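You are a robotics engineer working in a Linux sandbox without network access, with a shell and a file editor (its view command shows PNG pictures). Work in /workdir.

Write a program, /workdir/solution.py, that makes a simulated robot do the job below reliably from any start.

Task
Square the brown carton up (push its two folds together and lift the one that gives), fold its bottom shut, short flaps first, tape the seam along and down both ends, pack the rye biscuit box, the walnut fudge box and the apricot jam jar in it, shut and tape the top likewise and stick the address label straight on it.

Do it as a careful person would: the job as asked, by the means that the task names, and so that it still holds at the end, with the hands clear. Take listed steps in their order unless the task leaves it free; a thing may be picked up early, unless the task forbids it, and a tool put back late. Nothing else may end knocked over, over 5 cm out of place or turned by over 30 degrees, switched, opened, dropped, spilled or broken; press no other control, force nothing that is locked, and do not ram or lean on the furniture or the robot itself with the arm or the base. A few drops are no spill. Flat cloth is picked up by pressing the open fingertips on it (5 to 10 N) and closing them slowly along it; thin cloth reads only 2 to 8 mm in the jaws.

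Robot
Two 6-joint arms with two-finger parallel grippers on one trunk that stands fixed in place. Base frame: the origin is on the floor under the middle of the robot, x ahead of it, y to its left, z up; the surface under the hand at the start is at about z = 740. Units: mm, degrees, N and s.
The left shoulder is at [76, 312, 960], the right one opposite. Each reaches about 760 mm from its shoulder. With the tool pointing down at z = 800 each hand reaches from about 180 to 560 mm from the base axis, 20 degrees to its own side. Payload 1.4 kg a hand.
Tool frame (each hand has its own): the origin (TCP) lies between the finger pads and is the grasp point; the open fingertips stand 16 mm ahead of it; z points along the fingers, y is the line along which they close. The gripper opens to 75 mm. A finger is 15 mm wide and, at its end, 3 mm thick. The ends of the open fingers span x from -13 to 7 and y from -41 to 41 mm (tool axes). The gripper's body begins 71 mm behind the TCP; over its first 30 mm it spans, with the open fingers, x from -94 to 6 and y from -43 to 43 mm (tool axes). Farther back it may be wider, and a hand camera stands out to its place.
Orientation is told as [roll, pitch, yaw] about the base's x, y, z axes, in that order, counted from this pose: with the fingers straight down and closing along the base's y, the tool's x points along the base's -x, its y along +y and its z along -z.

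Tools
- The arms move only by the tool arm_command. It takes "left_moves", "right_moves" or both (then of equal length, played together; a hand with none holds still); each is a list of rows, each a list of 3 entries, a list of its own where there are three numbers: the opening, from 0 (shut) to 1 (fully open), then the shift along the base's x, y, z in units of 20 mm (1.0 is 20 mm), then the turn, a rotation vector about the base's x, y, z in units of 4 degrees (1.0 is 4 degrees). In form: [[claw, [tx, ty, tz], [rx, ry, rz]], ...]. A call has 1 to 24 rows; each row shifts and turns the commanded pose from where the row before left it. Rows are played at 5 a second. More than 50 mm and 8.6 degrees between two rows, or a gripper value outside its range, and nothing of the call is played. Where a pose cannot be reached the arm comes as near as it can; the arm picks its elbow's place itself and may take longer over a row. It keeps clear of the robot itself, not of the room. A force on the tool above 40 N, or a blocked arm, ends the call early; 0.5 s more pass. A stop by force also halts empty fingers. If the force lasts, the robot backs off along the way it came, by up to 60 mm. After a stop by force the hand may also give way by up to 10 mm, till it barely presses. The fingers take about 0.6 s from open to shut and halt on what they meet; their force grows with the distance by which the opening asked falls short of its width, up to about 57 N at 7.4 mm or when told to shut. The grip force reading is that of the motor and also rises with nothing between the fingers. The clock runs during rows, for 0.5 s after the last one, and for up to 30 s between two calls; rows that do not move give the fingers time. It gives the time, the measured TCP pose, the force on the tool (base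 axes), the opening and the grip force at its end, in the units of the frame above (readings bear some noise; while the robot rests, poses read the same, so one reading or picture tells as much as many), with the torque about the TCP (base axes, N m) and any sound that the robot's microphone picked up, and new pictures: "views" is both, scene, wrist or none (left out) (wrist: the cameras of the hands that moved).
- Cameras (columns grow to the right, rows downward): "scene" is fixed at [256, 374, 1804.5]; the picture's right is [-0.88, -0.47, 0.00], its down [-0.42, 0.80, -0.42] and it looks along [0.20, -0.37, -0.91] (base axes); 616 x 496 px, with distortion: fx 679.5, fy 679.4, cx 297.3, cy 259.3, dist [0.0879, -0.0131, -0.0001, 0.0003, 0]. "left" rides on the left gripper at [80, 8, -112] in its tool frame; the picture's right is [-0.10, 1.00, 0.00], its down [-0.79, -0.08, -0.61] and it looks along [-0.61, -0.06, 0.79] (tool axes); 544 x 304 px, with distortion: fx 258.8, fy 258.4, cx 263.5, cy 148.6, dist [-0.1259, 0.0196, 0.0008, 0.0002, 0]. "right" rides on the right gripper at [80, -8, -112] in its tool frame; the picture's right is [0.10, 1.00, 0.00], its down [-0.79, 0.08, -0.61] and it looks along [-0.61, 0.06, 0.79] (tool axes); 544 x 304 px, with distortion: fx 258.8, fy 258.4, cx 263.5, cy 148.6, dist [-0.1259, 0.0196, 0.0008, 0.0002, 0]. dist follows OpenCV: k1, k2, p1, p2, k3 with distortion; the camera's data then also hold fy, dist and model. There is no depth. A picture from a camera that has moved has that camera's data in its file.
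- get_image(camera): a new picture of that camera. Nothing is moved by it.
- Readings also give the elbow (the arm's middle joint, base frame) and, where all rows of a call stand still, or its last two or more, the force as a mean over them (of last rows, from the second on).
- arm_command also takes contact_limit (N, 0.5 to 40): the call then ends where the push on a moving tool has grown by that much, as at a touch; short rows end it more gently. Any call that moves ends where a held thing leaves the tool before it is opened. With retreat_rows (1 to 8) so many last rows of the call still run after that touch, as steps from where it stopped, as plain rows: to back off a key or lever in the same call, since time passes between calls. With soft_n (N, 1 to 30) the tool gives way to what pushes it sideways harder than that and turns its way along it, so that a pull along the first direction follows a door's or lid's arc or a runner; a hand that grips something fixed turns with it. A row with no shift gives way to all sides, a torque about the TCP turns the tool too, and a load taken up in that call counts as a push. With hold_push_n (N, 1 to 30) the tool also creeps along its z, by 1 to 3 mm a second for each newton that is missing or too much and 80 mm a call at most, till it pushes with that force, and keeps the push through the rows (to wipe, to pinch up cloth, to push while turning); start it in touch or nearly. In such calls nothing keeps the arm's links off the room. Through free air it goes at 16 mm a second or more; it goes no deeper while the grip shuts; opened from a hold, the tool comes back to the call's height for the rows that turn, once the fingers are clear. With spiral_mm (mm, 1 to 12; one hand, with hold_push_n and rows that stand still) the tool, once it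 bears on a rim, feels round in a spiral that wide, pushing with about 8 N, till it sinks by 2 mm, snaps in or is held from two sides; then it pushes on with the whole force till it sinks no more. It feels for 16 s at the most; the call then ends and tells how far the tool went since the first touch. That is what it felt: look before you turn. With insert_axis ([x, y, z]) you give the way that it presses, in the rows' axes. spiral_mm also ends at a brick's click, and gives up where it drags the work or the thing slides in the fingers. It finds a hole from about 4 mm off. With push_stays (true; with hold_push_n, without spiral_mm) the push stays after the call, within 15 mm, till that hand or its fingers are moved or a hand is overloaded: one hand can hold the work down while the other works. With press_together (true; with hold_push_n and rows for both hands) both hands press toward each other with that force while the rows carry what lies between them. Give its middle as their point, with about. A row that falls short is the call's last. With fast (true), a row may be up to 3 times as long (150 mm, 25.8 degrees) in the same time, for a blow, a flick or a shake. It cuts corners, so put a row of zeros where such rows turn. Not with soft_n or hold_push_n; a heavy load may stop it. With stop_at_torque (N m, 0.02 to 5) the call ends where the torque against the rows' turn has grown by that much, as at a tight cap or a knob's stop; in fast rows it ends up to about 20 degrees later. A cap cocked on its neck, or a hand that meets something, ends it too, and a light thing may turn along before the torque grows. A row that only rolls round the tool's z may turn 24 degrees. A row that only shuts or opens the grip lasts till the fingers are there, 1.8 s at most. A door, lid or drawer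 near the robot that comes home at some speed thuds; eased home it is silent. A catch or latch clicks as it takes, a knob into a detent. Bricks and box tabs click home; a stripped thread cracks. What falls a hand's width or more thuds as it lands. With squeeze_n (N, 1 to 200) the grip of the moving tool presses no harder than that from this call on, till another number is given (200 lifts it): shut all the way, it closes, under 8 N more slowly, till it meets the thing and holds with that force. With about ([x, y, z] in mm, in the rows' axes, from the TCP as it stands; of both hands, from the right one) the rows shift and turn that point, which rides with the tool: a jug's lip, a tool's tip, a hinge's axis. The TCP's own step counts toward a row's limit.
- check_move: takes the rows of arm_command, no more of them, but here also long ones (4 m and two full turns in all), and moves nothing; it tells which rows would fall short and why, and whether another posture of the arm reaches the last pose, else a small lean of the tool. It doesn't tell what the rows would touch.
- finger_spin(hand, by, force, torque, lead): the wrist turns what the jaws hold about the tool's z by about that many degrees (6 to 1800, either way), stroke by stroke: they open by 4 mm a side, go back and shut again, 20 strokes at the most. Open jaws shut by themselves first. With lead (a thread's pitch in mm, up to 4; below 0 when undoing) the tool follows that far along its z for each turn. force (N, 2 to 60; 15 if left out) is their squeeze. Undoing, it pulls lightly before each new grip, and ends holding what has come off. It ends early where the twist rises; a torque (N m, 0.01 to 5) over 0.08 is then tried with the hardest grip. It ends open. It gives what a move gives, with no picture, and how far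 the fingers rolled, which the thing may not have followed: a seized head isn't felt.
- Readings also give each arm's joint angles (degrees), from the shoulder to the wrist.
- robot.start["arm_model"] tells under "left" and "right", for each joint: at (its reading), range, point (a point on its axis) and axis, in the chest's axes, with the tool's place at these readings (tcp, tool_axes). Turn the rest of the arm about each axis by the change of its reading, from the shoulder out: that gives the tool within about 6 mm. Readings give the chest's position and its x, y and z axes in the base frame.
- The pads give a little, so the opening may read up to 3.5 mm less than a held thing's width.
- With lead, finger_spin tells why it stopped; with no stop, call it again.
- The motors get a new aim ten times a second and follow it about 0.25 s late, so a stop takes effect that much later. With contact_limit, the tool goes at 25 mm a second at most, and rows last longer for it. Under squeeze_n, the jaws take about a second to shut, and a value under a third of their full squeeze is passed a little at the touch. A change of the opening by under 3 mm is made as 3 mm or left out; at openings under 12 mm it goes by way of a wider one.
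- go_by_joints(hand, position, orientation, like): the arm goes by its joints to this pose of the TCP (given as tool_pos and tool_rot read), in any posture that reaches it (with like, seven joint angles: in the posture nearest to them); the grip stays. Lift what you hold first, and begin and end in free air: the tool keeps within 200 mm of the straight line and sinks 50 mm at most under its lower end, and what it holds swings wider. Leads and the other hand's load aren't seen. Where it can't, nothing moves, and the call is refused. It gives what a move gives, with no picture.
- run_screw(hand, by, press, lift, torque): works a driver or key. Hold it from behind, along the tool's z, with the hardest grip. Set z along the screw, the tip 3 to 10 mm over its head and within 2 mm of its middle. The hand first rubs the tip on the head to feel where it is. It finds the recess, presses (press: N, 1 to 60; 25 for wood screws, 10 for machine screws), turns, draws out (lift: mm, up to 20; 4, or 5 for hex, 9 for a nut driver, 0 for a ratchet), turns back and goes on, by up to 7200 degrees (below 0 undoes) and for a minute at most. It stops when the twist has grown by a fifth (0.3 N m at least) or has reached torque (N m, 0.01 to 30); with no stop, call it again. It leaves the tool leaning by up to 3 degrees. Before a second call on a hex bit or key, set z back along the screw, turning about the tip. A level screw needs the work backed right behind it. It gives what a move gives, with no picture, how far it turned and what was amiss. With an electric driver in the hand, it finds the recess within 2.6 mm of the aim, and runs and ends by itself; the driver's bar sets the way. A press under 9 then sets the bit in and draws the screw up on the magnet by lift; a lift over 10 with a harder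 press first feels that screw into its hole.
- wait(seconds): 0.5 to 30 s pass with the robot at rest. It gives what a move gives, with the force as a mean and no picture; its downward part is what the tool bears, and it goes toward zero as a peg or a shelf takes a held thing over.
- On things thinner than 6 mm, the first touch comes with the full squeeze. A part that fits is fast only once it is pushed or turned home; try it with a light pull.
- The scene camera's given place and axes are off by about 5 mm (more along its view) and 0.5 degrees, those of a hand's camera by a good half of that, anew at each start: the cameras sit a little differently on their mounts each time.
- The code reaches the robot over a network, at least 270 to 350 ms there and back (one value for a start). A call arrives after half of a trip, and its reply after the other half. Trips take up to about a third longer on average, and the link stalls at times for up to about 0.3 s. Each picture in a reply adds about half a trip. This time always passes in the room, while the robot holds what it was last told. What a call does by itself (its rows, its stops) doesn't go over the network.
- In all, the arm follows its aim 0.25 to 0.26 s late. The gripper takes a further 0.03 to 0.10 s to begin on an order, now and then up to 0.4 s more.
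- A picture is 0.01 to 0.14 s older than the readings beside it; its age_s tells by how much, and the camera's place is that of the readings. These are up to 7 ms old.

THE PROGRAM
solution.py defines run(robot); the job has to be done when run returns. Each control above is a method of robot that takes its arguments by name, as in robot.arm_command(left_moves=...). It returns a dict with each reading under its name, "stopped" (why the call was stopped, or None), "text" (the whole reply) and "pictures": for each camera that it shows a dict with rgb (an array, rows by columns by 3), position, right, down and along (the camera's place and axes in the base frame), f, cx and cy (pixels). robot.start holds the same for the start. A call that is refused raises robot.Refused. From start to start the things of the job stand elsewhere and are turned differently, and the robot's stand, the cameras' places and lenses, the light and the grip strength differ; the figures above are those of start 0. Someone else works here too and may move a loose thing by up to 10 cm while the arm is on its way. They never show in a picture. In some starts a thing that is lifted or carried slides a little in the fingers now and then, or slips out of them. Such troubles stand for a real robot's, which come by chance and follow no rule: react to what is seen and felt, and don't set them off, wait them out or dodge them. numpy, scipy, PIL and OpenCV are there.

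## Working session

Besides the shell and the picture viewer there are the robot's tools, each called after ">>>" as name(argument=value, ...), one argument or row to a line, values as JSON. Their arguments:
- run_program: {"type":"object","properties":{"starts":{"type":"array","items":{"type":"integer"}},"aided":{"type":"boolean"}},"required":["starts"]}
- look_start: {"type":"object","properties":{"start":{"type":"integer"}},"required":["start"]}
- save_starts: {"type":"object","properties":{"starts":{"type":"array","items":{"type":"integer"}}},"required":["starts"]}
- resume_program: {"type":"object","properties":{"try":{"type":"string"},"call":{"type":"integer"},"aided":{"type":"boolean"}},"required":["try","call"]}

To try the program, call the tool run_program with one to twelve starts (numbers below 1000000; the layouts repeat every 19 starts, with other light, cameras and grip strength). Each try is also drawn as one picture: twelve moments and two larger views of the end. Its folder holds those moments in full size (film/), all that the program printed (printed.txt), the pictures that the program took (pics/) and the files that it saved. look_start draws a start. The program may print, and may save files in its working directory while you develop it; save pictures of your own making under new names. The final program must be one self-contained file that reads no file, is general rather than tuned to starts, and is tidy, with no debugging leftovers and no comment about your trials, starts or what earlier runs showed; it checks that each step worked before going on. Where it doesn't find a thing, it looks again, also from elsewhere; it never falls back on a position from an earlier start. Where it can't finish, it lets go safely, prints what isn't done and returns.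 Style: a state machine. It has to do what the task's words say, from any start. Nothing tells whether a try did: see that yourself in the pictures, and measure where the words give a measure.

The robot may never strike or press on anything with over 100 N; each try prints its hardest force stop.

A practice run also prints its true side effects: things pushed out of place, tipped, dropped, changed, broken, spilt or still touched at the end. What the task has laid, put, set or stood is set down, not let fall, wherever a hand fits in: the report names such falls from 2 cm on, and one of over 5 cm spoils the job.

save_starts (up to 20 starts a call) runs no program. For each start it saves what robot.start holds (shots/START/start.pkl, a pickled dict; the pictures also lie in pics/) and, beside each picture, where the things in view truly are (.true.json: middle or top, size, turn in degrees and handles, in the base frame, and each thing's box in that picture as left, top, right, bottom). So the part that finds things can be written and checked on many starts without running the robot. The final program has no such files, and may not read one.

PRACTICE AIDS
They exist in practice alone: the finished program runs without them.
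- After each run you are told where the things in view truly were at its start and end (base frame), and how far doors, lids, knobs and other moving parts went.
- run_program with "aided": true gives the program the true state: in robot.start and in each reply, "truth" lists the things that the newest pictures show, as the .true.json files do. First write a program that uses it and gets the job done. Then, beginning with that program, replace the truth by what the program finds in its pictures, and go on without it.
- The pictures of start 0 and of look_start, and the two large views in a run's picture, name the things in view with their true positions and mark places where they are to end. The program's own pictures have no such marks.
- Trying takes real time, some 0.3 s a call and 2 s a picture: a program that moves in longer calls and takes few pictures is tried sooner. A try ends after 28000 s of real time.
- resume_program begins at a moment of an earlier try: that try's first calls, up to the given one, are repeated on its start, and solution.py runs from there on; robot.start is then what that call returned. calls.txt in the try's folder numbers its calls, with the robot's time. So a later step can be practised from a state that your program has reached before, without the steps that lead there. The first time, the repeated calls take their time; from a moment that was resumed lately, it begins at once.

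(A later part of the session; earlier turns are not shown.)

View /workdir/v/a.png

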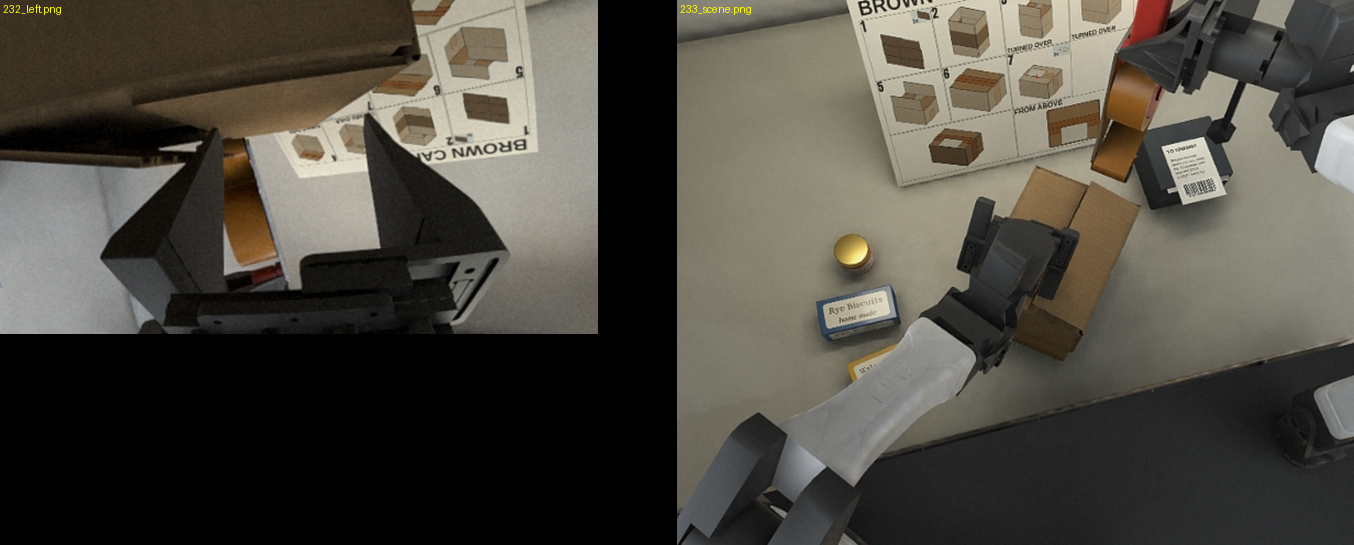

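```bash
cd /workdir; ls; ls dev; cat dev/kin.py dev/lib.py
```

```text
dev
pics
runs
shots
solution.py
start0
v
__pycache__
cam.py
col.py
fitk.py
flap.py
gs.py
gun.py
kin.py
lay.py
lib.py
p.py
pinch.py
sheet.py
srch.py
t.py
tab.py
tab2.py
turn.py
import numpy as np
from scipy.spatial.transform import Rotation as Rot
R0=np.diag([-1.,1,-1])
SIDE={'left':1,'right':-1}
LIM=np.array([[-148,173],[-88,118],[2,175],[-88,88],[2,178],[-118,118]],float)
def rot(axis,deg):
    a=np.array(axis,float); return Rot.from_rotvec(a/np.linalg.norm(a)*np.radians(deg)).as_matrix()
X,Y,Z=np.eye(3)
def rpy(r,p,y): return Rot.from_euler('xyz',[r,p,y],degrees=True).as_matrix()@R0
def to_rpy(R): return Rot.from_matrix(R@R0.T).as_euler('xyz',degrees=True)
def frame(z,y=None,x=None):
    z=np.array(z,float); z/=np.linalg.norm(z)
    if y is not None:
        y=np.array(y,float); y=y-z*(y@z); y/=np.linalg.norm(y); x=np.cross(y,z)
    else:
        x=np.array(x,float); x=x-z*(x@z); x/=np.linalg.norm(x); y=np.cross(z,x)
    return np.c_[x,y,z]
FORE=np.hypot(245,60); FA=np.degrees(np.arctan2(60,245))
def ik(hand,p,R,pts=False):
    """six joint readings, or None"""
    s=SIDE[hand]; w=np.array(p,float)-166.3*R[:,2]-44*R[:,0]-[60,300*s,960]
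    a=np.degrees(np.arctan2(w[1],w[0])); Rl=rot(Z,-a)@R; z=Rl[:,2]
    yaw=np.degrees(np.arcsin(np.clip(z[1],-1,1))); pit=np.degrees(np.arctan2(-z[2],z[0]))
    Q=(rot(Y,pit)@rot(Z,yaw)).T@Rl
    roll=np.degrees(np.arctan2(Q[2,1],Q[1,1]))
    r=np.hypot(w[0],w[1])-20-74*np.cos(np.radians(pit)); h=w[2]+74*np.sin(np.radians(pit))
    d=np.hypot(r,h)
    if d>264+FORE or d<20: return None
    A=np.degrees(np.arccos((264**2+d*d-FORE**2)/(2*264*d))); B=np.degrees(np.arccos((264**2+FORE**2-d*d)/(2*264*FORE)))
    q2=90-np.degrees(np.arctan2(h,r))-A
    fp=q2+90-B+FA
    q3=90+fp-q2; q4=pit-fp
    q=np.array([-s*a,q2,q3,q4,90+s*yaw,-s*roll])
    if pts:
        u=rot(Z,a)@X; b=np.array([60,300*s,960.])
        e=b+u*(20+264*np.sin(np.radians(q2)))+Z*264*np.cos(np.radians(q2))
        return q,dict(sh=b+20*u,el=e,j4=b+u*(20+r)+Z*h,w=b+w)
    return q
def margin(hand,p,R):
    q=ik(hand,p,R)
    if q is None: return -99
    return float(np.min(np.minimum(q-LIM[:,0],LIM[:,1]-q)))
def fk(hand,q):
    """TCP, tool axes, Jacobian (mm per rad; rad per rad)"""
    s=SIDE[hand]; o=np.array([60,300*s,960.]); ax=[];pt=[]
    R=rot(Z,-s*q[0]); ax.append(-s*Z); pt.append(o)
    o=o+R@[20,0,0]; ax.append(R@Y); pt.append(o); R=R@rot(Y,q[1])
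    o=o+R@[0,0,264]; ax.append(R@Y); pt.append(o); R=R@rot(Y,q[2]-90)
    o=o+R@[245,0,60]; ax.append(R@Y); pt.append(o); R=R@rot(Y,q[3])
    o=o+R@[74,0,0]; ax.append(s*R@Z); pt.append(o); R=R@rot(Z,s*(q[4]-90))
    ax.append(-s*R@X); pt.append(o); R=R@rot(X,-s*q[5])
    R=R@np.array([[0,0,1.],[0,1,0],[-1,0,0]]); p=o+R@[44,0,166.3]
    return p,R,np.array([np.r_[np.cross(a,p-c),a] for a,c in zip(ax,pt)]).T
KP=np.array([300,280,300,15,14,11.])
def loaded(hand,p,R,F,at=None):
    """command that leaves the tool at p,R while it pushes with F (N) at the point at"""
    q=ik(hand,p,R); J=fk(hand,q)[2]; F=np.array(F,float)
    T=np.zeros(3) if at is None else np.cross(np.array(at)-p,F)
    tau=(J[:3].T@F+J[3:].T@T)/1000
    return fk(hand,q+np.degrees(tau/KP))[:2]
if __name__=='__main__':
    np.set_printoptions(precision=1,suppress=True)
    for h,p,r in (('right',[378.1,-429.1,893.8],(10,20.2,30)),('left',[325.0, 526.2, 957.2],(-20,-10,40))):
        a=fk(h,ik(h,p,rpy(*r))); print(a[0],to_rpy(a[1]))
import numpy as np, pickle, json, warnings; warnings.simplefilter("ignore")
from kin import *
np.set_printoptions(precision=1,suppress=True,linewidth=200)
HANDS=('left','right')
def rv(R): return np.degrees(Rot.from_matrix(R).as_rotvec())
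def rm(v): return Rot.from_rotvec(np.radians(v)).as_matrix()
def I(v): return '('+','.join(str(int(round(x))) for x in v)+')'
def V(*a): return np.array(a,float)
class Bot:
    def __init__(s,robot):
        s.r=robot; s.last=robot.start; s.n=0; s.verb=70; s.strict=True; s.T={}; s.grip={}; s.cmd={}; s.pics={}
        s.take(robot.start)
        for h in HANDS: s.sync(h); s.grip[h]=1. if s.last[h+'_finger_gap']>70 else 0.
    def take(s,r):
        if 'left_tool_pos' in r: s.last=r
        for t in r.get('truth') or []: s.T[t['name'].replace('brown carton ','')]=t
        s.fresh={t['name'].replace('brown carton ','') for t in r.get('truth') or []}
        s.pics.update(r.get('pictures') or {})
        return r
    def pos(s,h): return V(*s.last[h+'_tool_pos'])
    def ori(s,h): return rpy(*s.last[h+'_tool_rot'])
    def F(s,h): return V(*s.last[h+'_ft_force'])
    def gap(s,h): return s.last[h+'_finger_gap']
    def sync(s,h): s.cmd[h]=(s.pos(h),s.ori(h))
    def show(s,tag='',hands=HANDS):
        o=f'[{s.n}] {tag}'
        for h in ([hands] if isinstance(hands,str) else hands): o+=f' |{h[0]} {I(s.pos(h))} e{I(s.pos(h)-s.cmd[h][0])} F{I(s.F(h))} g{s.gap(h):.0f}'
        print(o)
    def rows(s,tr,**kw):
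        """tr: hand -> list of (p,R,grip)"""
        n=max(len(v) for v in tr.values()); r=None
        if hasattr(s,'guard'): s.guard(tr)
        for i in range(0,n,24):
            a={}
            for h,v in tr.items():
                v=v+[v[-1]]*(n-len(v)); rows=[]; p,R=s.cmd[h]
                for q,Q,g in v[i:i+24]:
                    rows.append([float(g),((q-p)/20).tolist(),(rv(Q@R.T)/4).tolist()]); p,R=q,Q
                    m=margin(h,q,Q)
                    if m<0: print('  LIMIT',h,q,to_rpy(Q),ik(h,q,Q)); raise SystemExit
                a[h+'_moves']=rows; s.cmd[h]=(p,R); s.grip[h]=g
            r=s.take(s.r.arm_command(**a,**kw)); s.n+=1
            s.log(tr)
            odd=[l for l in r['text'].split('\n') if not l.startswith(('time_s','left_','right_','chest')) and 'joints allow' not in l and not l.startswith('stops so far')]
            if odd or r['stopped']: print(f'  [{s.n}] note',[l[:s.verb] for l in odd])
            if r['stopped']:
                for h in tr: s.sync(h)
                if s.strict and 'contact_limit' not in kw and 'stop_at_torque' not in kw:
                    s.show('STOP '+str(r['stopped'])[:150]); s.img(); raise SystemExit
                break
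            for h in tr:
                if any(l.startswith(h+' hand out of reach') for l in odd): s.sync(h)
        return r
    def log(s,tr):
        with open('log.jsonl','a') as f:
            for h in HANDS:
                f.write(json.dumps(dict(n=s.n,h=h,moved=h in tr,stopped=bool(s.last['stopped']),cp=s.cmd[h][0].tolist(),cr=to_rpy(s.cmd[h][1]).tolist(),p=s.last[h+'_tool_pos'],r=s.last[h+'_tool_rot'],q=s.last[h+'_joint angles'],F=s.last[h+'_ft_force'],T=s.last[h+'_wrist_torque']))+'\n')
    def go(s,left=None,right=None,v=30,w=7,hold=0,**kw):
        return s.path(left=[left] if left is not None else None,right=[right] if right is not None else None,v=v,w=w,hold=hold,**kw)
    def path(s,left=None,right=None,v=30,w=7,hold=0,**kw):
        """waypoints (p,R[,grip]); None keeps"""
        W={h:x for h,x in (('left',left),('right',right)) if x is not None}
        cur={h:(*s.cmd[h],s.grip[h]) for h in W}; tr={h:[] for h in W}
        for k in range(max(len(x) for x in W.values())):
            nx={}
            for h in W:
                t=tuple(W[h][min(k,len(W[h])-1)])+(None,None)
                nx[h]=tuple(cur[h][j] if t[j] is None else (np.array(t[j],float) if j<2 else t[j]) for j in range(3))
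            n=max(1,*[int(np.ceil(max(np.linalg.norm(nx[h][0]-cur[h][0])/v,np.linalg.norm(rv(nx[h][1]@cur[h][1].T))/w)-1e-6)) for h in W])
            for h in W:
                d=rv(nx[h][1]@cur[h][1].T)
                for i in range(1,n+1): tr[h].append((cur[h][0]+(nx[h][0]-cur[h][0])*i/n,rm(d*i/n)@cur[h][1],nx[h][2]))
            cur=nx
        for h in W: tr[h]+=[tr[h][-1]]*hold
        return s.rows(tr,**kw)
    def swing(s,left=None,right=None,v=35,w=8,**kw):
        W={h:x for h,x in (('left',left),('right',right)) if x is not None}
        q={h:(ik(h,*s.cmd[h]),ik(h,*W[h][:2])) for h in W}
        for h in W:
            if margin(h,*W[h][:2])<0: print('swing LIMIT',h,q[h][1]); raise SystemExit
        n=1
        while True:
            tr={h:[fk(h,a+(c-a)*i/n)[:2] for i in range(n+1)] for h,(a,c) in q.items()}
            k=max(max(np.linalg.norm(B[0]-A[0])/v,np.linalg.norm(rv(B[1]@A[1].T))/w) for h in W for A,B in zip(tr[h],tr[h][1:]))
            if k<=1: break
            n=max(n+1,int(n*k))
        return s.rows({h:[(*x,W[h][2] if len(W[h])>2 else s.grip[h]) for x in tr[h][1:]] for h in W},**kw)
    def mv(s,h,p=None,R=None,g=None,**kw): return s.go(**{h:(p,R,g)},**kw)
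    def by(s,h,d,**kw): return s.mv(h,s.cmd[h][0]+d,**kw)
    def jaw(s,h,g,**kw): return s.mv(h,g=g,hold=2,**kw)
    def img(s,c='scene'):
        r=s.take(s.r.get_image(camera=c)); s.n+=1; return r['pictures'][c]
    def wait(s,t): r=s.take(s.r.wait(seconds=t)); s.n+=1; return r
    def joints(s,h,p,R,**kw):
        r=s.take(s.r.go_by_joints(hand=h,position=[float(x) for x in p],orientation=to_rpy(R).tolist(),**kw)); s.n+=1; s.cmd[h]=(np.array(p,float),R); return r
    def angles(s,tag=''):
        o=[]
        for k in sorted(s.fresh):
            t=s.T[k]
            if 'now' in t: o.append(f"{''.join(w[0] for w in k.split())}={t['now']:.0f}")
        c=s.T.get('brown carton')
        print('   ',tag,' '.join(o), I([*c['centre'],c['yaw'],c['tilt']]) if 'brown carton' in s.fresh else '')
```

```bash
cd /workdir; cat dev/gun.py dev/flap.py dev/col.py dev/pinch.py dev/cam.py dev/p.py dev/sheet.py; cat solution.py
```

```text
from lib import *
D=rpy(0,0,0)
def G(t,al):
    a=np.radians(al); gx=-t*np.sin(a)-Z*np.cos(a); gz=np.cross(Z,t); return np.c_[gx,np.cross(gz,gx),gz]
def tool(t,P,al): g=G(t,al); return P+g@V(-175,33.5,-5),g@rot(Z,180)@D
def lookat(h,eye,target,roll=0):
    """tool pose that puts the hand camera at eye looking at target"""
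    s=SIDE[h]; cp=V(80,8*s,-112); al=V(-.61,-.06*s,.79); al/=np.linalg.norm(al); rt=V(-.1*s,1,0); rt-=al*(rt@al); rt/=np.linalg.norm(rt); C=np.c_[rt,np.cross(al,rt),al]
    d=V(*target)-eye; d/=np.linalg.norm(d); best=None
    for r in range(0,360,10):
        x=np.cross(d,Z+.01); x=rot(d,r)@x/np.linalg.norm(x); R=np.c_[x,np.cross(d,x),d]@C.T; p=eye-R@cp
        m=min(margin(h,p,R),15)+ (p[2]-eye[2])*.05
        if best is None or m>best[0]: best=(m,p,R)
    return best[1:]
def pics(run='last',n=6,cols=2,scale=1.0):
    import glob
    from sheet import sheet
    run=sorted(glob.glob('/workdir/runs/*'))[-1] if run=='last' else glob.glob(f'/workdir/runs/{run}*')[0]
    sheet(sorted(glob.glob(run+'/pics/*.png'))[-n:],'/workdir/v/a.png',cols,scale)
from gun import *
def U(v): v=np.array(v,float); return v/np.linalg.norm(v)
def lean(v):
    """tool pointing down, leaned so that it points along v"""
    v=U(v); a=np.cross(-Z,v); n=np.linalg.norm(a)
    return D if n<1e-9 else rot(a,np.degrees(np.arctan2(n,-v[2])))@D
def tip(t,R,g=None): return (t-16*R[:,2],R,g)
def arc(H,n,a,r,off=4):
    a=np.radians(a); return H+r*(Z*np.cos(a)-n*np.sin(a))+off*(n*np.cos(a)+Z*np.sin(a))
def fork(n,ln,cam):
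    """fingers lean outward (n) by ln, closing axis along the hinge; cam=+1: camera outward"""
    a=np.radians(ln); z=-Z*np.cos(a)-n*np.sin(a); return frame(z,x=cam*(n*np.cos(a)-Z*np.sin(a)))
from srch import *
from scipy.spatial import cKDTree
def cloud(h,g,skip=0):
    P={}; f=[]
    for z in np.r_[16:-72:-5.8]:
        if 16-z<skip: continue
        x0=np.interp(-z,[-16,42,65],[-13,-80,-94]); th=3+(16-z)*.27
        for x in np.linspace(x0,7,max(2,int((7-x0)/8))):
            for s in (1,-1): f+=[(x,s*g*37.5,z),(x,s*(g*37.5+th),z)]
    P['finger']=np.array(f)
    P['body']=np.array([(x,y,z) for x in np.linspace(-94,6,11) for y in np.linspace(-45,45,11) for z in (-71,-88)]+[(x,y,z) for x in (-90,-75) for y in (-20,0,20) for z in (-100,-115)])
    P['neck']=np.array([(-44+32*np.cos(a),32*np.sin(a),z) for a in np.arange(0,6.28,.4) for z in range(-96,-205,-12)])
    s=SIDE[h]
    P['stalk']=np.array([(x,8*s+a,-112+c) for x in range(-10,75,8) for a in (-5,5) for c in (-5,5)])
    P['cam']=np.array([(80+a,8*s+b,-112+c) for a in (-15,0,15) for b in (-12,0,12) for c in (-15,0,15)])
    return P
def hand(h,p,R,g=0,skip=0):
    P={k:p+v@R.T for k,v in cloud(h,g or 0,skip).items()}; r=ik(h,p,R,True)
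    if r is not None:
        k=r[1]; S=np.array([v for v in np.vstack([np.eye(3),-np.eye(3)])]+[U([a,b,c]) for a in (1,-1) for b in (1,-1) for c in (1,-1)])
        P['wrist']=np.vstack([k['w']+(k['j4']-k['w'])*t+36*S for t in np.linspace(0,1,5)])
        P['fore']=np.vstack([k['j4']+(k['el']-k['j4'])*t+34*S for t in np.linspace(0,1,14)])
    return P
def slab(o,u,v,th=3.5):
    """plate with corner o and edges u, v"""
    return o+u/2+v/2,np.c_[U(u),U(v),U(np.cross(u,v))],V(np.linalg.norm(u)/2,np.linalg.norm(v)/2,th/2)
def carton(C,a,f=(0,0,0,0),low=740):
    """C: middle of the rim at the long hinges; a: toward the near short wall; flaps near, far, left, right"""
    d=rot(Z,-90)@a; B={}
    for (k,n,t,D_,L,dz),A in zip((('N',a,d,101,148,-4),('F',-a,d,101,148,-4),('L',d,a,77,200,0),('R',-d,a,77,200,0)),f):
        H=C+n*D_+Z*dz; B['w'+k]=slab(H-t*L/2,t*L,Z*(low-H[2]))
        if A is not None: B['f'+k]=slab(H-t*L/2,t*L,arc(H,n,A,75,0)-H)
    return B
def dist(P,b):
    d=np.abs((P-b[0])@b[1])-b[2]; return (np.linalg.norm(np.maximum(d,0),axis=1)+np.minimum(d.max(1),0)).min()
def clear(P,B,lim=12,no=()):
    o=sorted((dist(v,b),k,n) for k,v in P.items() for n,b in B.items() if (k,n) not in no and n not in no)
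    return ' '.join(f'{k}-{n}:{d:.0f}' for d,k,n in o[:4] if d<lim)
def apart(A,B):
    o=min((cKDTree(v).query(w)[0].min(),k,n) for k,v in A.items() for n,w in B.items()); return f'{o[1]}/{o[2]}:{o[0]:.0f}'
def az(t): return V(np.cos(np.radians(t)),np.sin(np.radians(t)),0)
def dirn(t,pitch): return az(t)*np.cos(np.radians(pitch))-Z*np.sin(np.radians(pitch))
def Q(h,p,R,*_):
    q=ik(h,p,R); return 'NONE' if q is None else I(q)+f'm{margin(h,p,R):.0f}'
class Trim:
    """follows paths with the joints' give made up for"""
    def __init__(s,b): s.b=b; s.e={h:np.zeros(3) for h in HANDS}
    def path(s,gain=.8,lim=28,axes=(1,1,0),**W):
        kw={k:W.pop(k) for k in list(W) if k not in HANDS}
        r=s.b.path(**{h:[(w[0]+s.e[h],*w[1:]) for w in x] for h,x in W.items()},**kw)
        for h,x in W.items():
            e=s.e[h]+gain*(x[-1][0]-s.b.pos(h))*axes; s.e[h]=e*min(1,lim/max(np.linalg.norm(e),1e-6))
        return r
def where(b):
    b.img(); b.angles(); C,a,th=box(b); return C,a,rot(Z,-90)@a,np.degrees(np.arctan2(a[1],a[0]))

def guard(b,tr):
    n=max(len(v) for v in tr.values()); w=(1e9,)
    for i in list(range(0,n,2))+[n-1]:
        H={h:np.vstack(list(hand(h,*(tr[h][min(i,len(tr[h])-1)] if h in tr else (*b.cmd[h],b.grip[h]))).values()))[::2] for h in HANDS}
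        w=min(w,(cKDTree(H['left']).query(H['right'],distance_upper_bound=40)[0].min(),i))
    if w[0]<22: print(f'  [{b.n+1}] hands {w[0]:.0f} apart in row {w[1]}/{n}')
    if w[0]<4: raise SystemExit
Bot.guard=guard
def roller(b):
    """true roller centre and gun axes"""
    g=b.T['red tape gun']; Rg=b.ori('right')@D.T@rot(Z,180).T; c=V(*g['centre']); u=U(V(*g['handles'][0])-c); w=U(Rg@V(-94,-17,0)); n=np.cross(w,u)
    Rg=rm(np.degrees(n))@Rg; return c+Rg@V(141.5,-50.5,0),Rg
from gun import *
def hold(H,az,a,sg,r=52):
    d=rot(Z,az)@X; u=-d*np.cos(np.radians(a))+Z*np.sin(np.radians(a))
    return H+u*r,frame(-u,x=sg*np.cross(Z,d))
if __name__=='__main__':
  for sg in (1,-1):
    for H,az,a,r in ((V(298,-139,893),0,45,100),(V(298,-139,893),0,45,52),(V(298,-139,893),0,60,52),(V(360,-100,893),0,35,100),(V(360,-100,893),0,35,52),(V(330,-100,1000),0,70,52),(V(330,-100,1000),60,70,52),(V(380,-80,977),60,70,52),(V(440,25,921),60,75,52),(V(440,25,921),60,90,52)):
        print(sg,H,az,a,r,ik('right',*hold(H,az,a,sg,r)))
import numpy as np, cv2, json
from PIL import Image
class Cam:
    def __init__(s,d,rgb=None):
        s.p=np.array(d['position'],float); s.R=np.c_[d['right'],d['down'],d['along']].astype(float)
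        s.K=np.array([[d['f'],0,d['cx']],[0,d.get('fy',d['f']),d['cy']],[0,0,1.]]); s.D=np.array(d.get('dist',[0]*5),float)
        s.rgb=d['rgb'] if rgb is None else rgb
    @staticmethod
    def load(f): return Cam(json.load(open(f.replace('.png','.json'))),np.array(Image.open(f).convert('RGB')))
    def proj(s,P):
        P=np.asarray(P,float); c=(P-s.p)@s.R; zz=np.maximum(c[...,2],1e-3); x=c[...,0]/zz; y=c[...,1]/zz; r=np.minimum(x*x+y*y,3); k1,k2,p1,p2,k3=s.D
        return np.stack([(x*k+2*p1*x*y+p2*(r+2*x*x))*s.K[0,0]+s.K[0,2],(y*k+2*p2*x*y+p1*(r+2*y*y))*s.K[1,1]+s.K[1,2]],-1)
    def ray(s,uv):
        uv=np.asarray(uv,float); n=cv2.undistortPointsIter(uv.reshape(-1,1,2),s.K,s.D,None,None,(3,30,1e-7)).reshape(-1,2)
        d=np.c_[n,np.ones(len(n))]@s.R.T; return (d/np.linalg.norm(d,axis=1,keepdims=True)).reshape(uv.shape[:-1]+(3,))
    def at(s,uv,z):
        d=s.ray(uv); return s.p+d*((z-s.p[2])/d[...,2])[...,None]
    def plan(s,z,x0,x1,y0,y1,k=1.):
        xs=np.arange(x1,x0,-1/k); ys=np.arange(y1,y0,-1/k)
        P=np.stack([*np.meshgrid(xs,ys,indexing='ij'),np.full((len(xs),len(ys)),z)],-1); uv=s.proj(P).astype(np.float32)
        return cv2.remap(s.rgb,uv[...,0],uv[...,1],cv2.INTER_CUBIC)
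def grid(im,x0,x1,y0,y1,k,step=20):
    im=im.copy(); o=im.copy()
    for x in range(int(np.ceil(x0/step)*step),int(x1),step):
        r=int((x1-x)*k); cv2.line(o,(0,r),(im.shape[1],r),(0,255,255),1); cv2.putText(im,str(x),(2,r-2),0,.35,(255,255,0)); cv2.putText(o,str(x),(2,r-2),0,.35,(255,255,0))
    for y in range(int(np.ceil(y0/step)*step),int(y1),step):
        c=int((y1-y)*k); cv2.line(o,(c,0),(c,im.shape[0]),(0,255,255),1); cv2.putText(im,str(y),(c+2,10),0,.35,(255,255,0)); cv2.putText(o,str(y),(c+2,10),0,.35,(255,255,0))
    return cv2.addWeighted(im,.75,o,.25,0)
import sys; from gun import pics
pics('last',int(sys.argv[1]),int(sys.argv[2]),float(sys.argv[3]))
import sys,glob,os
from PIL import Image,ImageDraw
def sheet(files,out,cols=3,scale=1.0,crop=None):
    ims=[Image.open(f).convert('RGB') for f in files]
    if crop: ims=[i.crop(crop) for i in ims]
    ims=[i.resize((int(i.width*scale),int(i.height*scale)),Image.LANCZOS) for i in ims]
    w=max(i.width for i in ims)
    rows=[ims[i:i+cols] for i in range(0,len(ims),cols)]
    W=Image.new('RGB',(w*min(cols,len(ims)),sum(max(i.height for i in r) for r in rows))); y=0;k=0
    for r in rows:
        for j,i in enumerate(r):
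            W.paste(i,(j*w,y)); ImageDraw.Draw(W).text((j*w+3,y+3),os.path.basename(files[k]),fill=(255,255,0)); k+=1
        y+=max(i.height for i in r)
    W.save(out)
if __name__=='__main__':
    # sheet.py run pattern cols scale [crop]
    run=sys.argv[1]
    run=sorted(glob.glob('/workdir/runs/*'))[-1] if run=='last' else glob.glob(f'/workdir/runs/{run}*')[0]
    fs=[]
    for p in sys.argv[2].split(','): fs+=sorted(glob.glob(f'{run}/pics/{p}.png') if '/' not in p else glob.glob(f'{run}/{p}.png'))
    sheet(fs,'/workdir/v/a.png',int(sys.argv[3]),float(sys.argv[4]),tuple(map(int,sys.argv[5].split(','))) if len(sys.argv)>5 else None)
    print(run,len(fs))
import sys; sys.path.insert(0,'/workdir/dev')
from col import *
def run(robot):
    b=Bot(robot); b.verb=200
    C,a,d,T=where(b); C[2]=922
    RH=frame(dirn(T+180,58),y=d); Hd=lambda z,s=80,o=0:tip(C+a*s+Z*z+d*o,RH,1)
    b.by('right',Z*10-d*15,v=8); b.by('right',-a*40,v=10); b.by('right',-Z*30,v=6); b.by('left',Z*60+d*20+a*20,v=15); b.go(left=(Hd(70,90,15)[0],RH,0)); C,a,d,T=where(b); C[2]=922; b.show()
    b.go(left=Hd(65,85,8),hold=2); b.img('left'); b.path(left=[Hd(25,85,6),Hd(-6,85)],v=8); b.show(); where(b)
    b.by('right',Z*70-d*40); b.swing(right=(V(300,-472,880),D,.7)); C,a,d,T=where(b); C[2]=922
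    b.mv('right',V(300,-472,768),v=12); b.jaw('right',0)
    c=V(424,-447,0); b.by('right',V(0,0,20),v=10)
    b.path(right=[(c+rot(Z,x)@(V(300,-472,788)-c),rot(Z,x)@D) for x in range(0,56,5)]); b.by('right',V(0,0,-20),v=6); b.jaw('right',.7); b.by('right',V(0,0,90)); b.img(); g=b.T['red tape gun']
    Rg=rot(Z,g['yaw']); o=V(*g['centre'])+Rg@V(141.5,-50.5,0)
    R=Rg@rot(Z,-180)@D; p=o+Rg@V(-175,33.5,-5)
    b.path(right=[(p+V(0,0,90),Rg@rot(Z,x)@D) for x in (-60,-120,-180)],w=8)
    b.mv('right',p,v=12); b.jaw('right',0); b.by('right',V(0,0,170),v=15)
    W=tool(a,C-a*150+Z*30,0); b.swing(right=W); M=np.c_[a,d,Z]
    for k in range(3):
        b.img(); o,Rg=roller(b); print((o-C)@M,rv(Rg@G(a,0).T)@M); p,R=b.cmd['right']; dR=G(a,0)@Rg.T
        b.mv('right',C-a*140-Z*45+dR@(p-o),dR@R,v=15)
    b.img(); o,Rg=roller(b); print((o-C)@M,rv(Rg@G(a,0).T)@M); b.show(); print(b.cmd['right'][0],to_rpy(b.cmd['right'][1]))
    def st(tag):
        b.img(); print(tag,I((roller(b)[0]-C)@M),I(rv(roller(b)[1]@G(a,0).T)@M),'F',I(b.F('right')@M),I(b.F('left')@M),[k for k in b.fresh if 'tape' in k and 'gun' not in k]); b.angles()
    for k in (20,15,15,15): b.by('right',a*k,v=5); st('in')
    for k in (20,20,15): b.by('right',Z*k,v=5); st('up')
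    b.by('right',-a*70+Z*10,v=8); st('off')
```

```bash
cd /workdir; cat dev/srch.py; ls runs/057_start7 runs/057_start7/pics | head -40; cat runs/057_start7/printed.txt | tail -20; cat shots/7/pics/*scene*.true.json | head -c 5000
```

```text
from flap import *
def vik(hand,p,R):
    """vectorised ik: p (...,3), R (...,3,3) -> q (...,6), margin"""
    s=SIDE[hand]; z=R[...,2]; w=p-166.3*z-44*R[...,0]-[60,300*s,960]
    a=np.arctan2(w[...,1],w[...,0]); u=np.stack([np.cos(a),np.sin(a),0*a],-1); v=np.stack([-np.sin(a),np.cos(a),0*a],-1)
    yaw=np.arcsin(np.clip((z*v).sum(-1),-1,1)); pit=np.arctan2(-z[...,2]+0*a,(z*u).sum(-1))
    e=u*np.cos(pit)[...,None]-Z*np.sin(pit)[...,None]; up=u*np.sin(pit)[...,None]+Z*np.cos(pit)[...,None]
    side=v*np.cos(yaw)[...,None]-e*np.sin(yaw)[...,None]
    roll=np.arctan2((R[...,1]*up).sum(-1),(R[...,1]*side).sum(-1))
    r=np.hypot(w[...,0],w[...,1])-20-74*np.cos(pit); h=w[...,2]+74*np.sin(pit); d=np.maximum(np.hypot(r,h),20)
    A=np.degrees(np.arccos(np.clip((264**2+d*d-FORE**2)/(528*d),-1,1))); B=np.degrees(np.arccos(np.clip((264**2+FORE**2-d*d)/(528*FORE),-1,1)))
    q2=90-np.degrees(np.arctan2(h,r))-A; fp=q2+90-B+FA
    q=np.stack([-s*np.degrees(a),q2,90+fp-q2,np.degrees(pit)-fp,90+s*np.degrees(yaw),-s*np.degrees(roll)],-1)
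    m=np.minimum(np.minimum(q-LIM[:,0],LIM[:,1]-q).min(-1),(264+FORE-d)*.6)
    return q,m
def oris(maxtilt=80,step=10,rolls=range(0,360,15)):
    out=[]
    for t in range(0,maxtilt+1,step):
        n=max(1,int(round(360*np.sin(np.radians(t))/step)))
        for k in range(n):
            a=2*np.pi*k/n; L=lean(-Z*np.cos(np.radians(t))+np.sin(np.radians(t))*V(np.cos(a),np.sin(a),0))
            out+=[L@rot(Z,r) for r in rolls]
    return np.array(out)
O=oris()
def best(h,tips,want,extra=None,mm=8,back=16):
    """one orientation for all tip points, z nearest to want"""
    m=np.min([vik(h,t-back*O[:,:,2],O)[1] for t in tips],0)
    c=np.degrees(np.arccos(np.clip(O[:,:,2]@U(want),-1,1)))+10*np.maximum(mm-m,0)-.2*np.minimum(m,30)
    if extra is not None: c=c+extra(O)
    i=np.argmin(c); return O[i]
if __name__=='__main__':
    R=rpy(20,-30,40); print(ik('right',V(400,-100,900),R),vik('right',V(400,-100,900),R))
    H={'left':V(310,57,918),'right':V(453,-88,918)}; N={'left':V(-.52,.85,0),'right':V(.52,-.85,0)}
    for h in HANDS:
        for A in ([0,30],[30,60],[60,90],[90,125]):
            T=[arc(H[h],N[h],a,58) for a in A]+([arc(H[h],N[h],0,58,30)] if A[0]==0 else []); R=best(h,T,-Z-N[h]*.5); print(h,A,R[:,2]*100,to_rpy(R),ik(h,T[0]-16*R[:,2],R))
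def box(b,end='bottom'):
    """centre of the rim, long axis toward the left wall, skew (from truth)"""
    T=b.T; c=T['brown carton']; y=np.radians(c['yaw']); lw=[T[k]['now'] for k in ('left wall','right wall') if k in b.fresh]+[180-T[k]['now'] for k in ('back wall',) if k in b.fresh]
    th=lw[0] if lw else 90; a=-V(np.cos(y),np.sin(y),0); s=1 if end=='bottom' else -1
    d=rot(Z,-s*(180-th))@a
    C=V(*c['centre'])+76*d; C[2]+=53
    return C,a,th
def plough(H,n,a,pitch=12,ln=-12,off=-10):
    """pose that presses the flap (hinge H, outward n) to angle a with the sloped side of the fingers"""
    t=np.cross(Z,n); t=t*np.sign(t[0]+1e-9)
    R=rot(np.cross(t,Z),pitch)@fork(n,np.interp(a,[50,90],[ln,ln/3]),1)
    back=np.interp(a,[30,65],[28,0]); r=np.interp(a,[55,90,120],[75,62,60])
    e=arc(H,n,a,r,0)+Z*np.interp(a,[60,100],[off,0])-n*0
    return e-R@V(-13-back*.75+np.interp(a,[60,90],[0,8]),0,16-back*.66),R,0
def plough(H,n,a,pitch=12,ln=-12,back=24,off=-9,t=None):
    """pose that presses the flap (hinge H, outward n) to angle a with the sloped side of the fingers"""
    t=np.cross(Z,n); t=t*np.sign(t[0]+1e-9)
    R=rot(np.cross(t,Z),pitch)@fork(n,np.interp(a,[57,100],[ln,0]),1)
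    if a<=57: return arc(H,n,a,75,0)+Z*off-R@V(-13-back*.75,0,16-back*.66),R,0
    return arc(H,n,a,75-back,0)+Z*off-R@V(-13,0,16),R,0
def plough(H,n,a,pitch=15,ln=-26,back=18,off=-8,t=None):
    """pose that presses the flap (hinge H, outward n) to angle a with the sloped side of the fingers"""
    t=np.cross(Z,n); t=t*np.sign(t[0]+1e-9); a1=47-ln
    R=rot(np.cross(t,Z),np.interp(a,[60,110],[pitch,8]))@fork(n,np.interp(a,[a1,110],[ln,-4]),1)
    if a<=a1: return arc(H,n,a,75,0)+Z*off-R@V(-13-back*.75,0,16-back*.66),R,0
    return arc(H,n,a,75-back,0)+Z*off-R@V(-13,0,16),R,0
runs/057_start7:
calls.txt
film
film.png
log.jsonl
pics
printed.txt
solution.py

runs/057_start7/pics:
204_scene.json
204_scene.png
205_scene.json
205_scene.png
211_scene.json
211_scene.png
213_left.json
213_left.png
215_scene.json
215_scene.png
     bbf=90 btf=-2 bw=93 fbf=89 lbf=90 ltf=1 lw=87 (354,-104,868,-35,90)
  [2] hands 9 apart in row 0/3
  [3] hands 20 apart in row 0/4
     bbf=90 btf=-3 bw=92 fbf=78 lbf=90 ltf=1 lw=88 rbf=90 (349,-110,868,-35,89)
[7]  |l (332,31,988) e(4,6,-18) F(2,-1,-1) g0 |r (438,-70,939) e(15,12,17) F(0,2,9) g0
  [10] note ['stopped in row 10 (left hand): the force on the tool passed its limit at 52 N (the readings are from after the stop); the commanded pose is now the measured one']
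[10] STOP stopped in row 10 (left hand): the force on the tool passed its limit at 52 N (the readings are from after the stop); the commanded pose is now the me |l (326,1,946) e(0,0,0) F(-1,2,4) g75 |r (445,-67,946) e(22,15,25) F(-1,0,3) g0
{"time_s": 0.0, "things": [{"name": "brown carton", "centre": [359.0, 25.0, 742.0], "size": [200.0, 106.0, 4.0], "yaw": -90.0, "tilt": 0, "foot_top_z": [740.0, 743.0]}, {"name": "rye biscuit box", "centre": [400.0, 240.0, 760.0], "size": [115.0, 55.0, 40.0], "yaw": -90.0, "tilt": 0, "foot_top_z": [740.0, 780.0], "box": [128, 260, 204, 307]}, {"name": "brown carton inside", "top": [312.0, 25.0, 818.0], "size": [188.0, 138.0], "yaw": -90.0}, {"name": "walnut fudge box", "centre": [305.0, 212.0, 758.0], "size": [105.0, 52.0, 36.0], "yaw": -80.0, "tilt": 0, "foot_top_z": [740.0, 776.0], "box": [155, 306, 229, 363]}, {"name": "apricot jam jar", "centre": [495.0, 230.0, 765.0], "size": [54.0, 54.0, 50.0], "yaw": -90.0, "tilt": 0, "foot_top_z": [740.0, 790.0]}, {"name": "address label", "centre": [485.0, -320.0, 815.0], "size": [70.0, 105.0, 0.0], "yaw": -90.0, "tilt": 0, "foot_top_z": [814.0, 816.0], "box": [458, 181, 469, 187]}, {"name": "brown carton back wall", "centre": [359.0, -125.0, 751.0], "moves": "turns", "axis": [-1.0, 0.0, 0.0], "pivot": [360.0, -225.0, 749.0], "now": 178.0, "shut_open": [90.0, 0.0], "box": [313, 226, 432, 302]}, {"name": "brown carton back bottom flap", "centre": [268.0, -125.0, 751.0], "handles": [[238.0, -157.0, 751.0]], "moves": "turns", "axis": [0.0, -1.0, 0.0], "pivot": [306.0, -125.0, 751.0], "now": 0.0, "shut_open": [90.0, 0.0], "box": [332, 277, 455, 344]}, {"name": "brown carton back top flap", "centre": [451.0, -125.0, 751.0], "handles": [[481.0, -125.0, 751.0]], "moves": "turns", "axis": [0.0, 1.0, 0.0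], "pivot": [413.0, -125.0, 751.0], "now": 0.0, "shut_open": [90.0, 0.0], "box": [305, 197, 387, 244]}, {"name": "brown carton front bottom flap", "centre": [268.0, 25.0, 742.0], "handles": [[238.0, 57.0, 742.0]], "moves": "turns", "axis": [0.0, 1.0, 0.0], "pivot": [306.0, 25.0, 742.0], "now": 0.0, "shut_open": [90.0, 0.0], "box": [255, 302, 368, 366]}, {"name": "brown carton left wall", "centre": [359.0, 50.0, 748.0], "moves": "turns", "axis": [-1.0, 0.0, 0.0], "pivot": [359.0, -25.0, 749.0], "now": 2.0, "shut_open": [90.0, 0.0], "box": [232, 246, 328, 321]}, {"name": "brown carton left bottom flap", "centre": [272.0, 50.0, 748.0], "handles": [[242.0, 26.0, 749.0]], "moves": "turns", "axis": [0.0, -1.0, 0.03], "pivot": [310.0, 50.0, 748.0], "now": 0.0, "shut_open": [90.0, 0.0], "box": [245, 299, 339, 364]}, {"name": "brown carton left top flap", "centre": [447.0, 50.0, 748.0], "handles": [[477.0, 50.0, 748.0]], "moves": "turns", "axis": [0.0, 1.0, -0.03], "pivot": [409.0, 50.0, 748.0], "now": 0.0, "shut_open": [90.0, 0.0], "box": [224, 208, 313, 267]}, {"name": "brown carton front top flap", "centre": [451.0, 25.0, 742.0], "handles": [[481.0, 25.0, 742.0]], "moves": "turns", "axis": [0.0, -1.0, 0.0], "pivot": [413.0, 25.0, 742.0], "now": 0.0, "shut_open": [90.0, 0.0], "box": [224, 208, 315, 246]}, {"name": "label feeder", "centre": [515.0, -320.0, 777.0], "size": [120.0, 118.0, 75.0], "yaw": -90.0, "tilt": 0, "foot_top_z": [740.0, 815.0], "box": [436, 174, 459, 188]}, {"name": "red tape gun", "centre": [386.0, -455.0, 769.0], "size": [307.0, 125.0, 58.0], "yaw": 0.0, "tilt": 0, "foot_top_z": [740.0, 798.0], "handles": [[292.0, -472.0, 769.0]], "box": [536, 110, 599, 278]}]}
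```

View /workdir/start0/pics/000_scene.png

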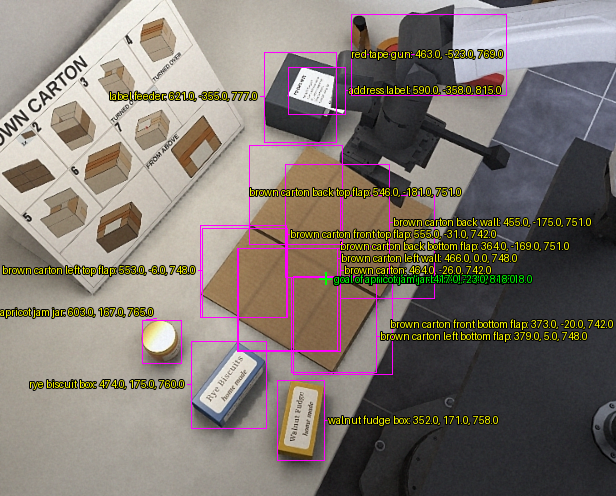

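```bash
cd /workdir; python3 dev/sheet.py 057 '205*,211*,213*,215*' 2 1.0
```

```text
/workdir/runs/057_start7 4
```

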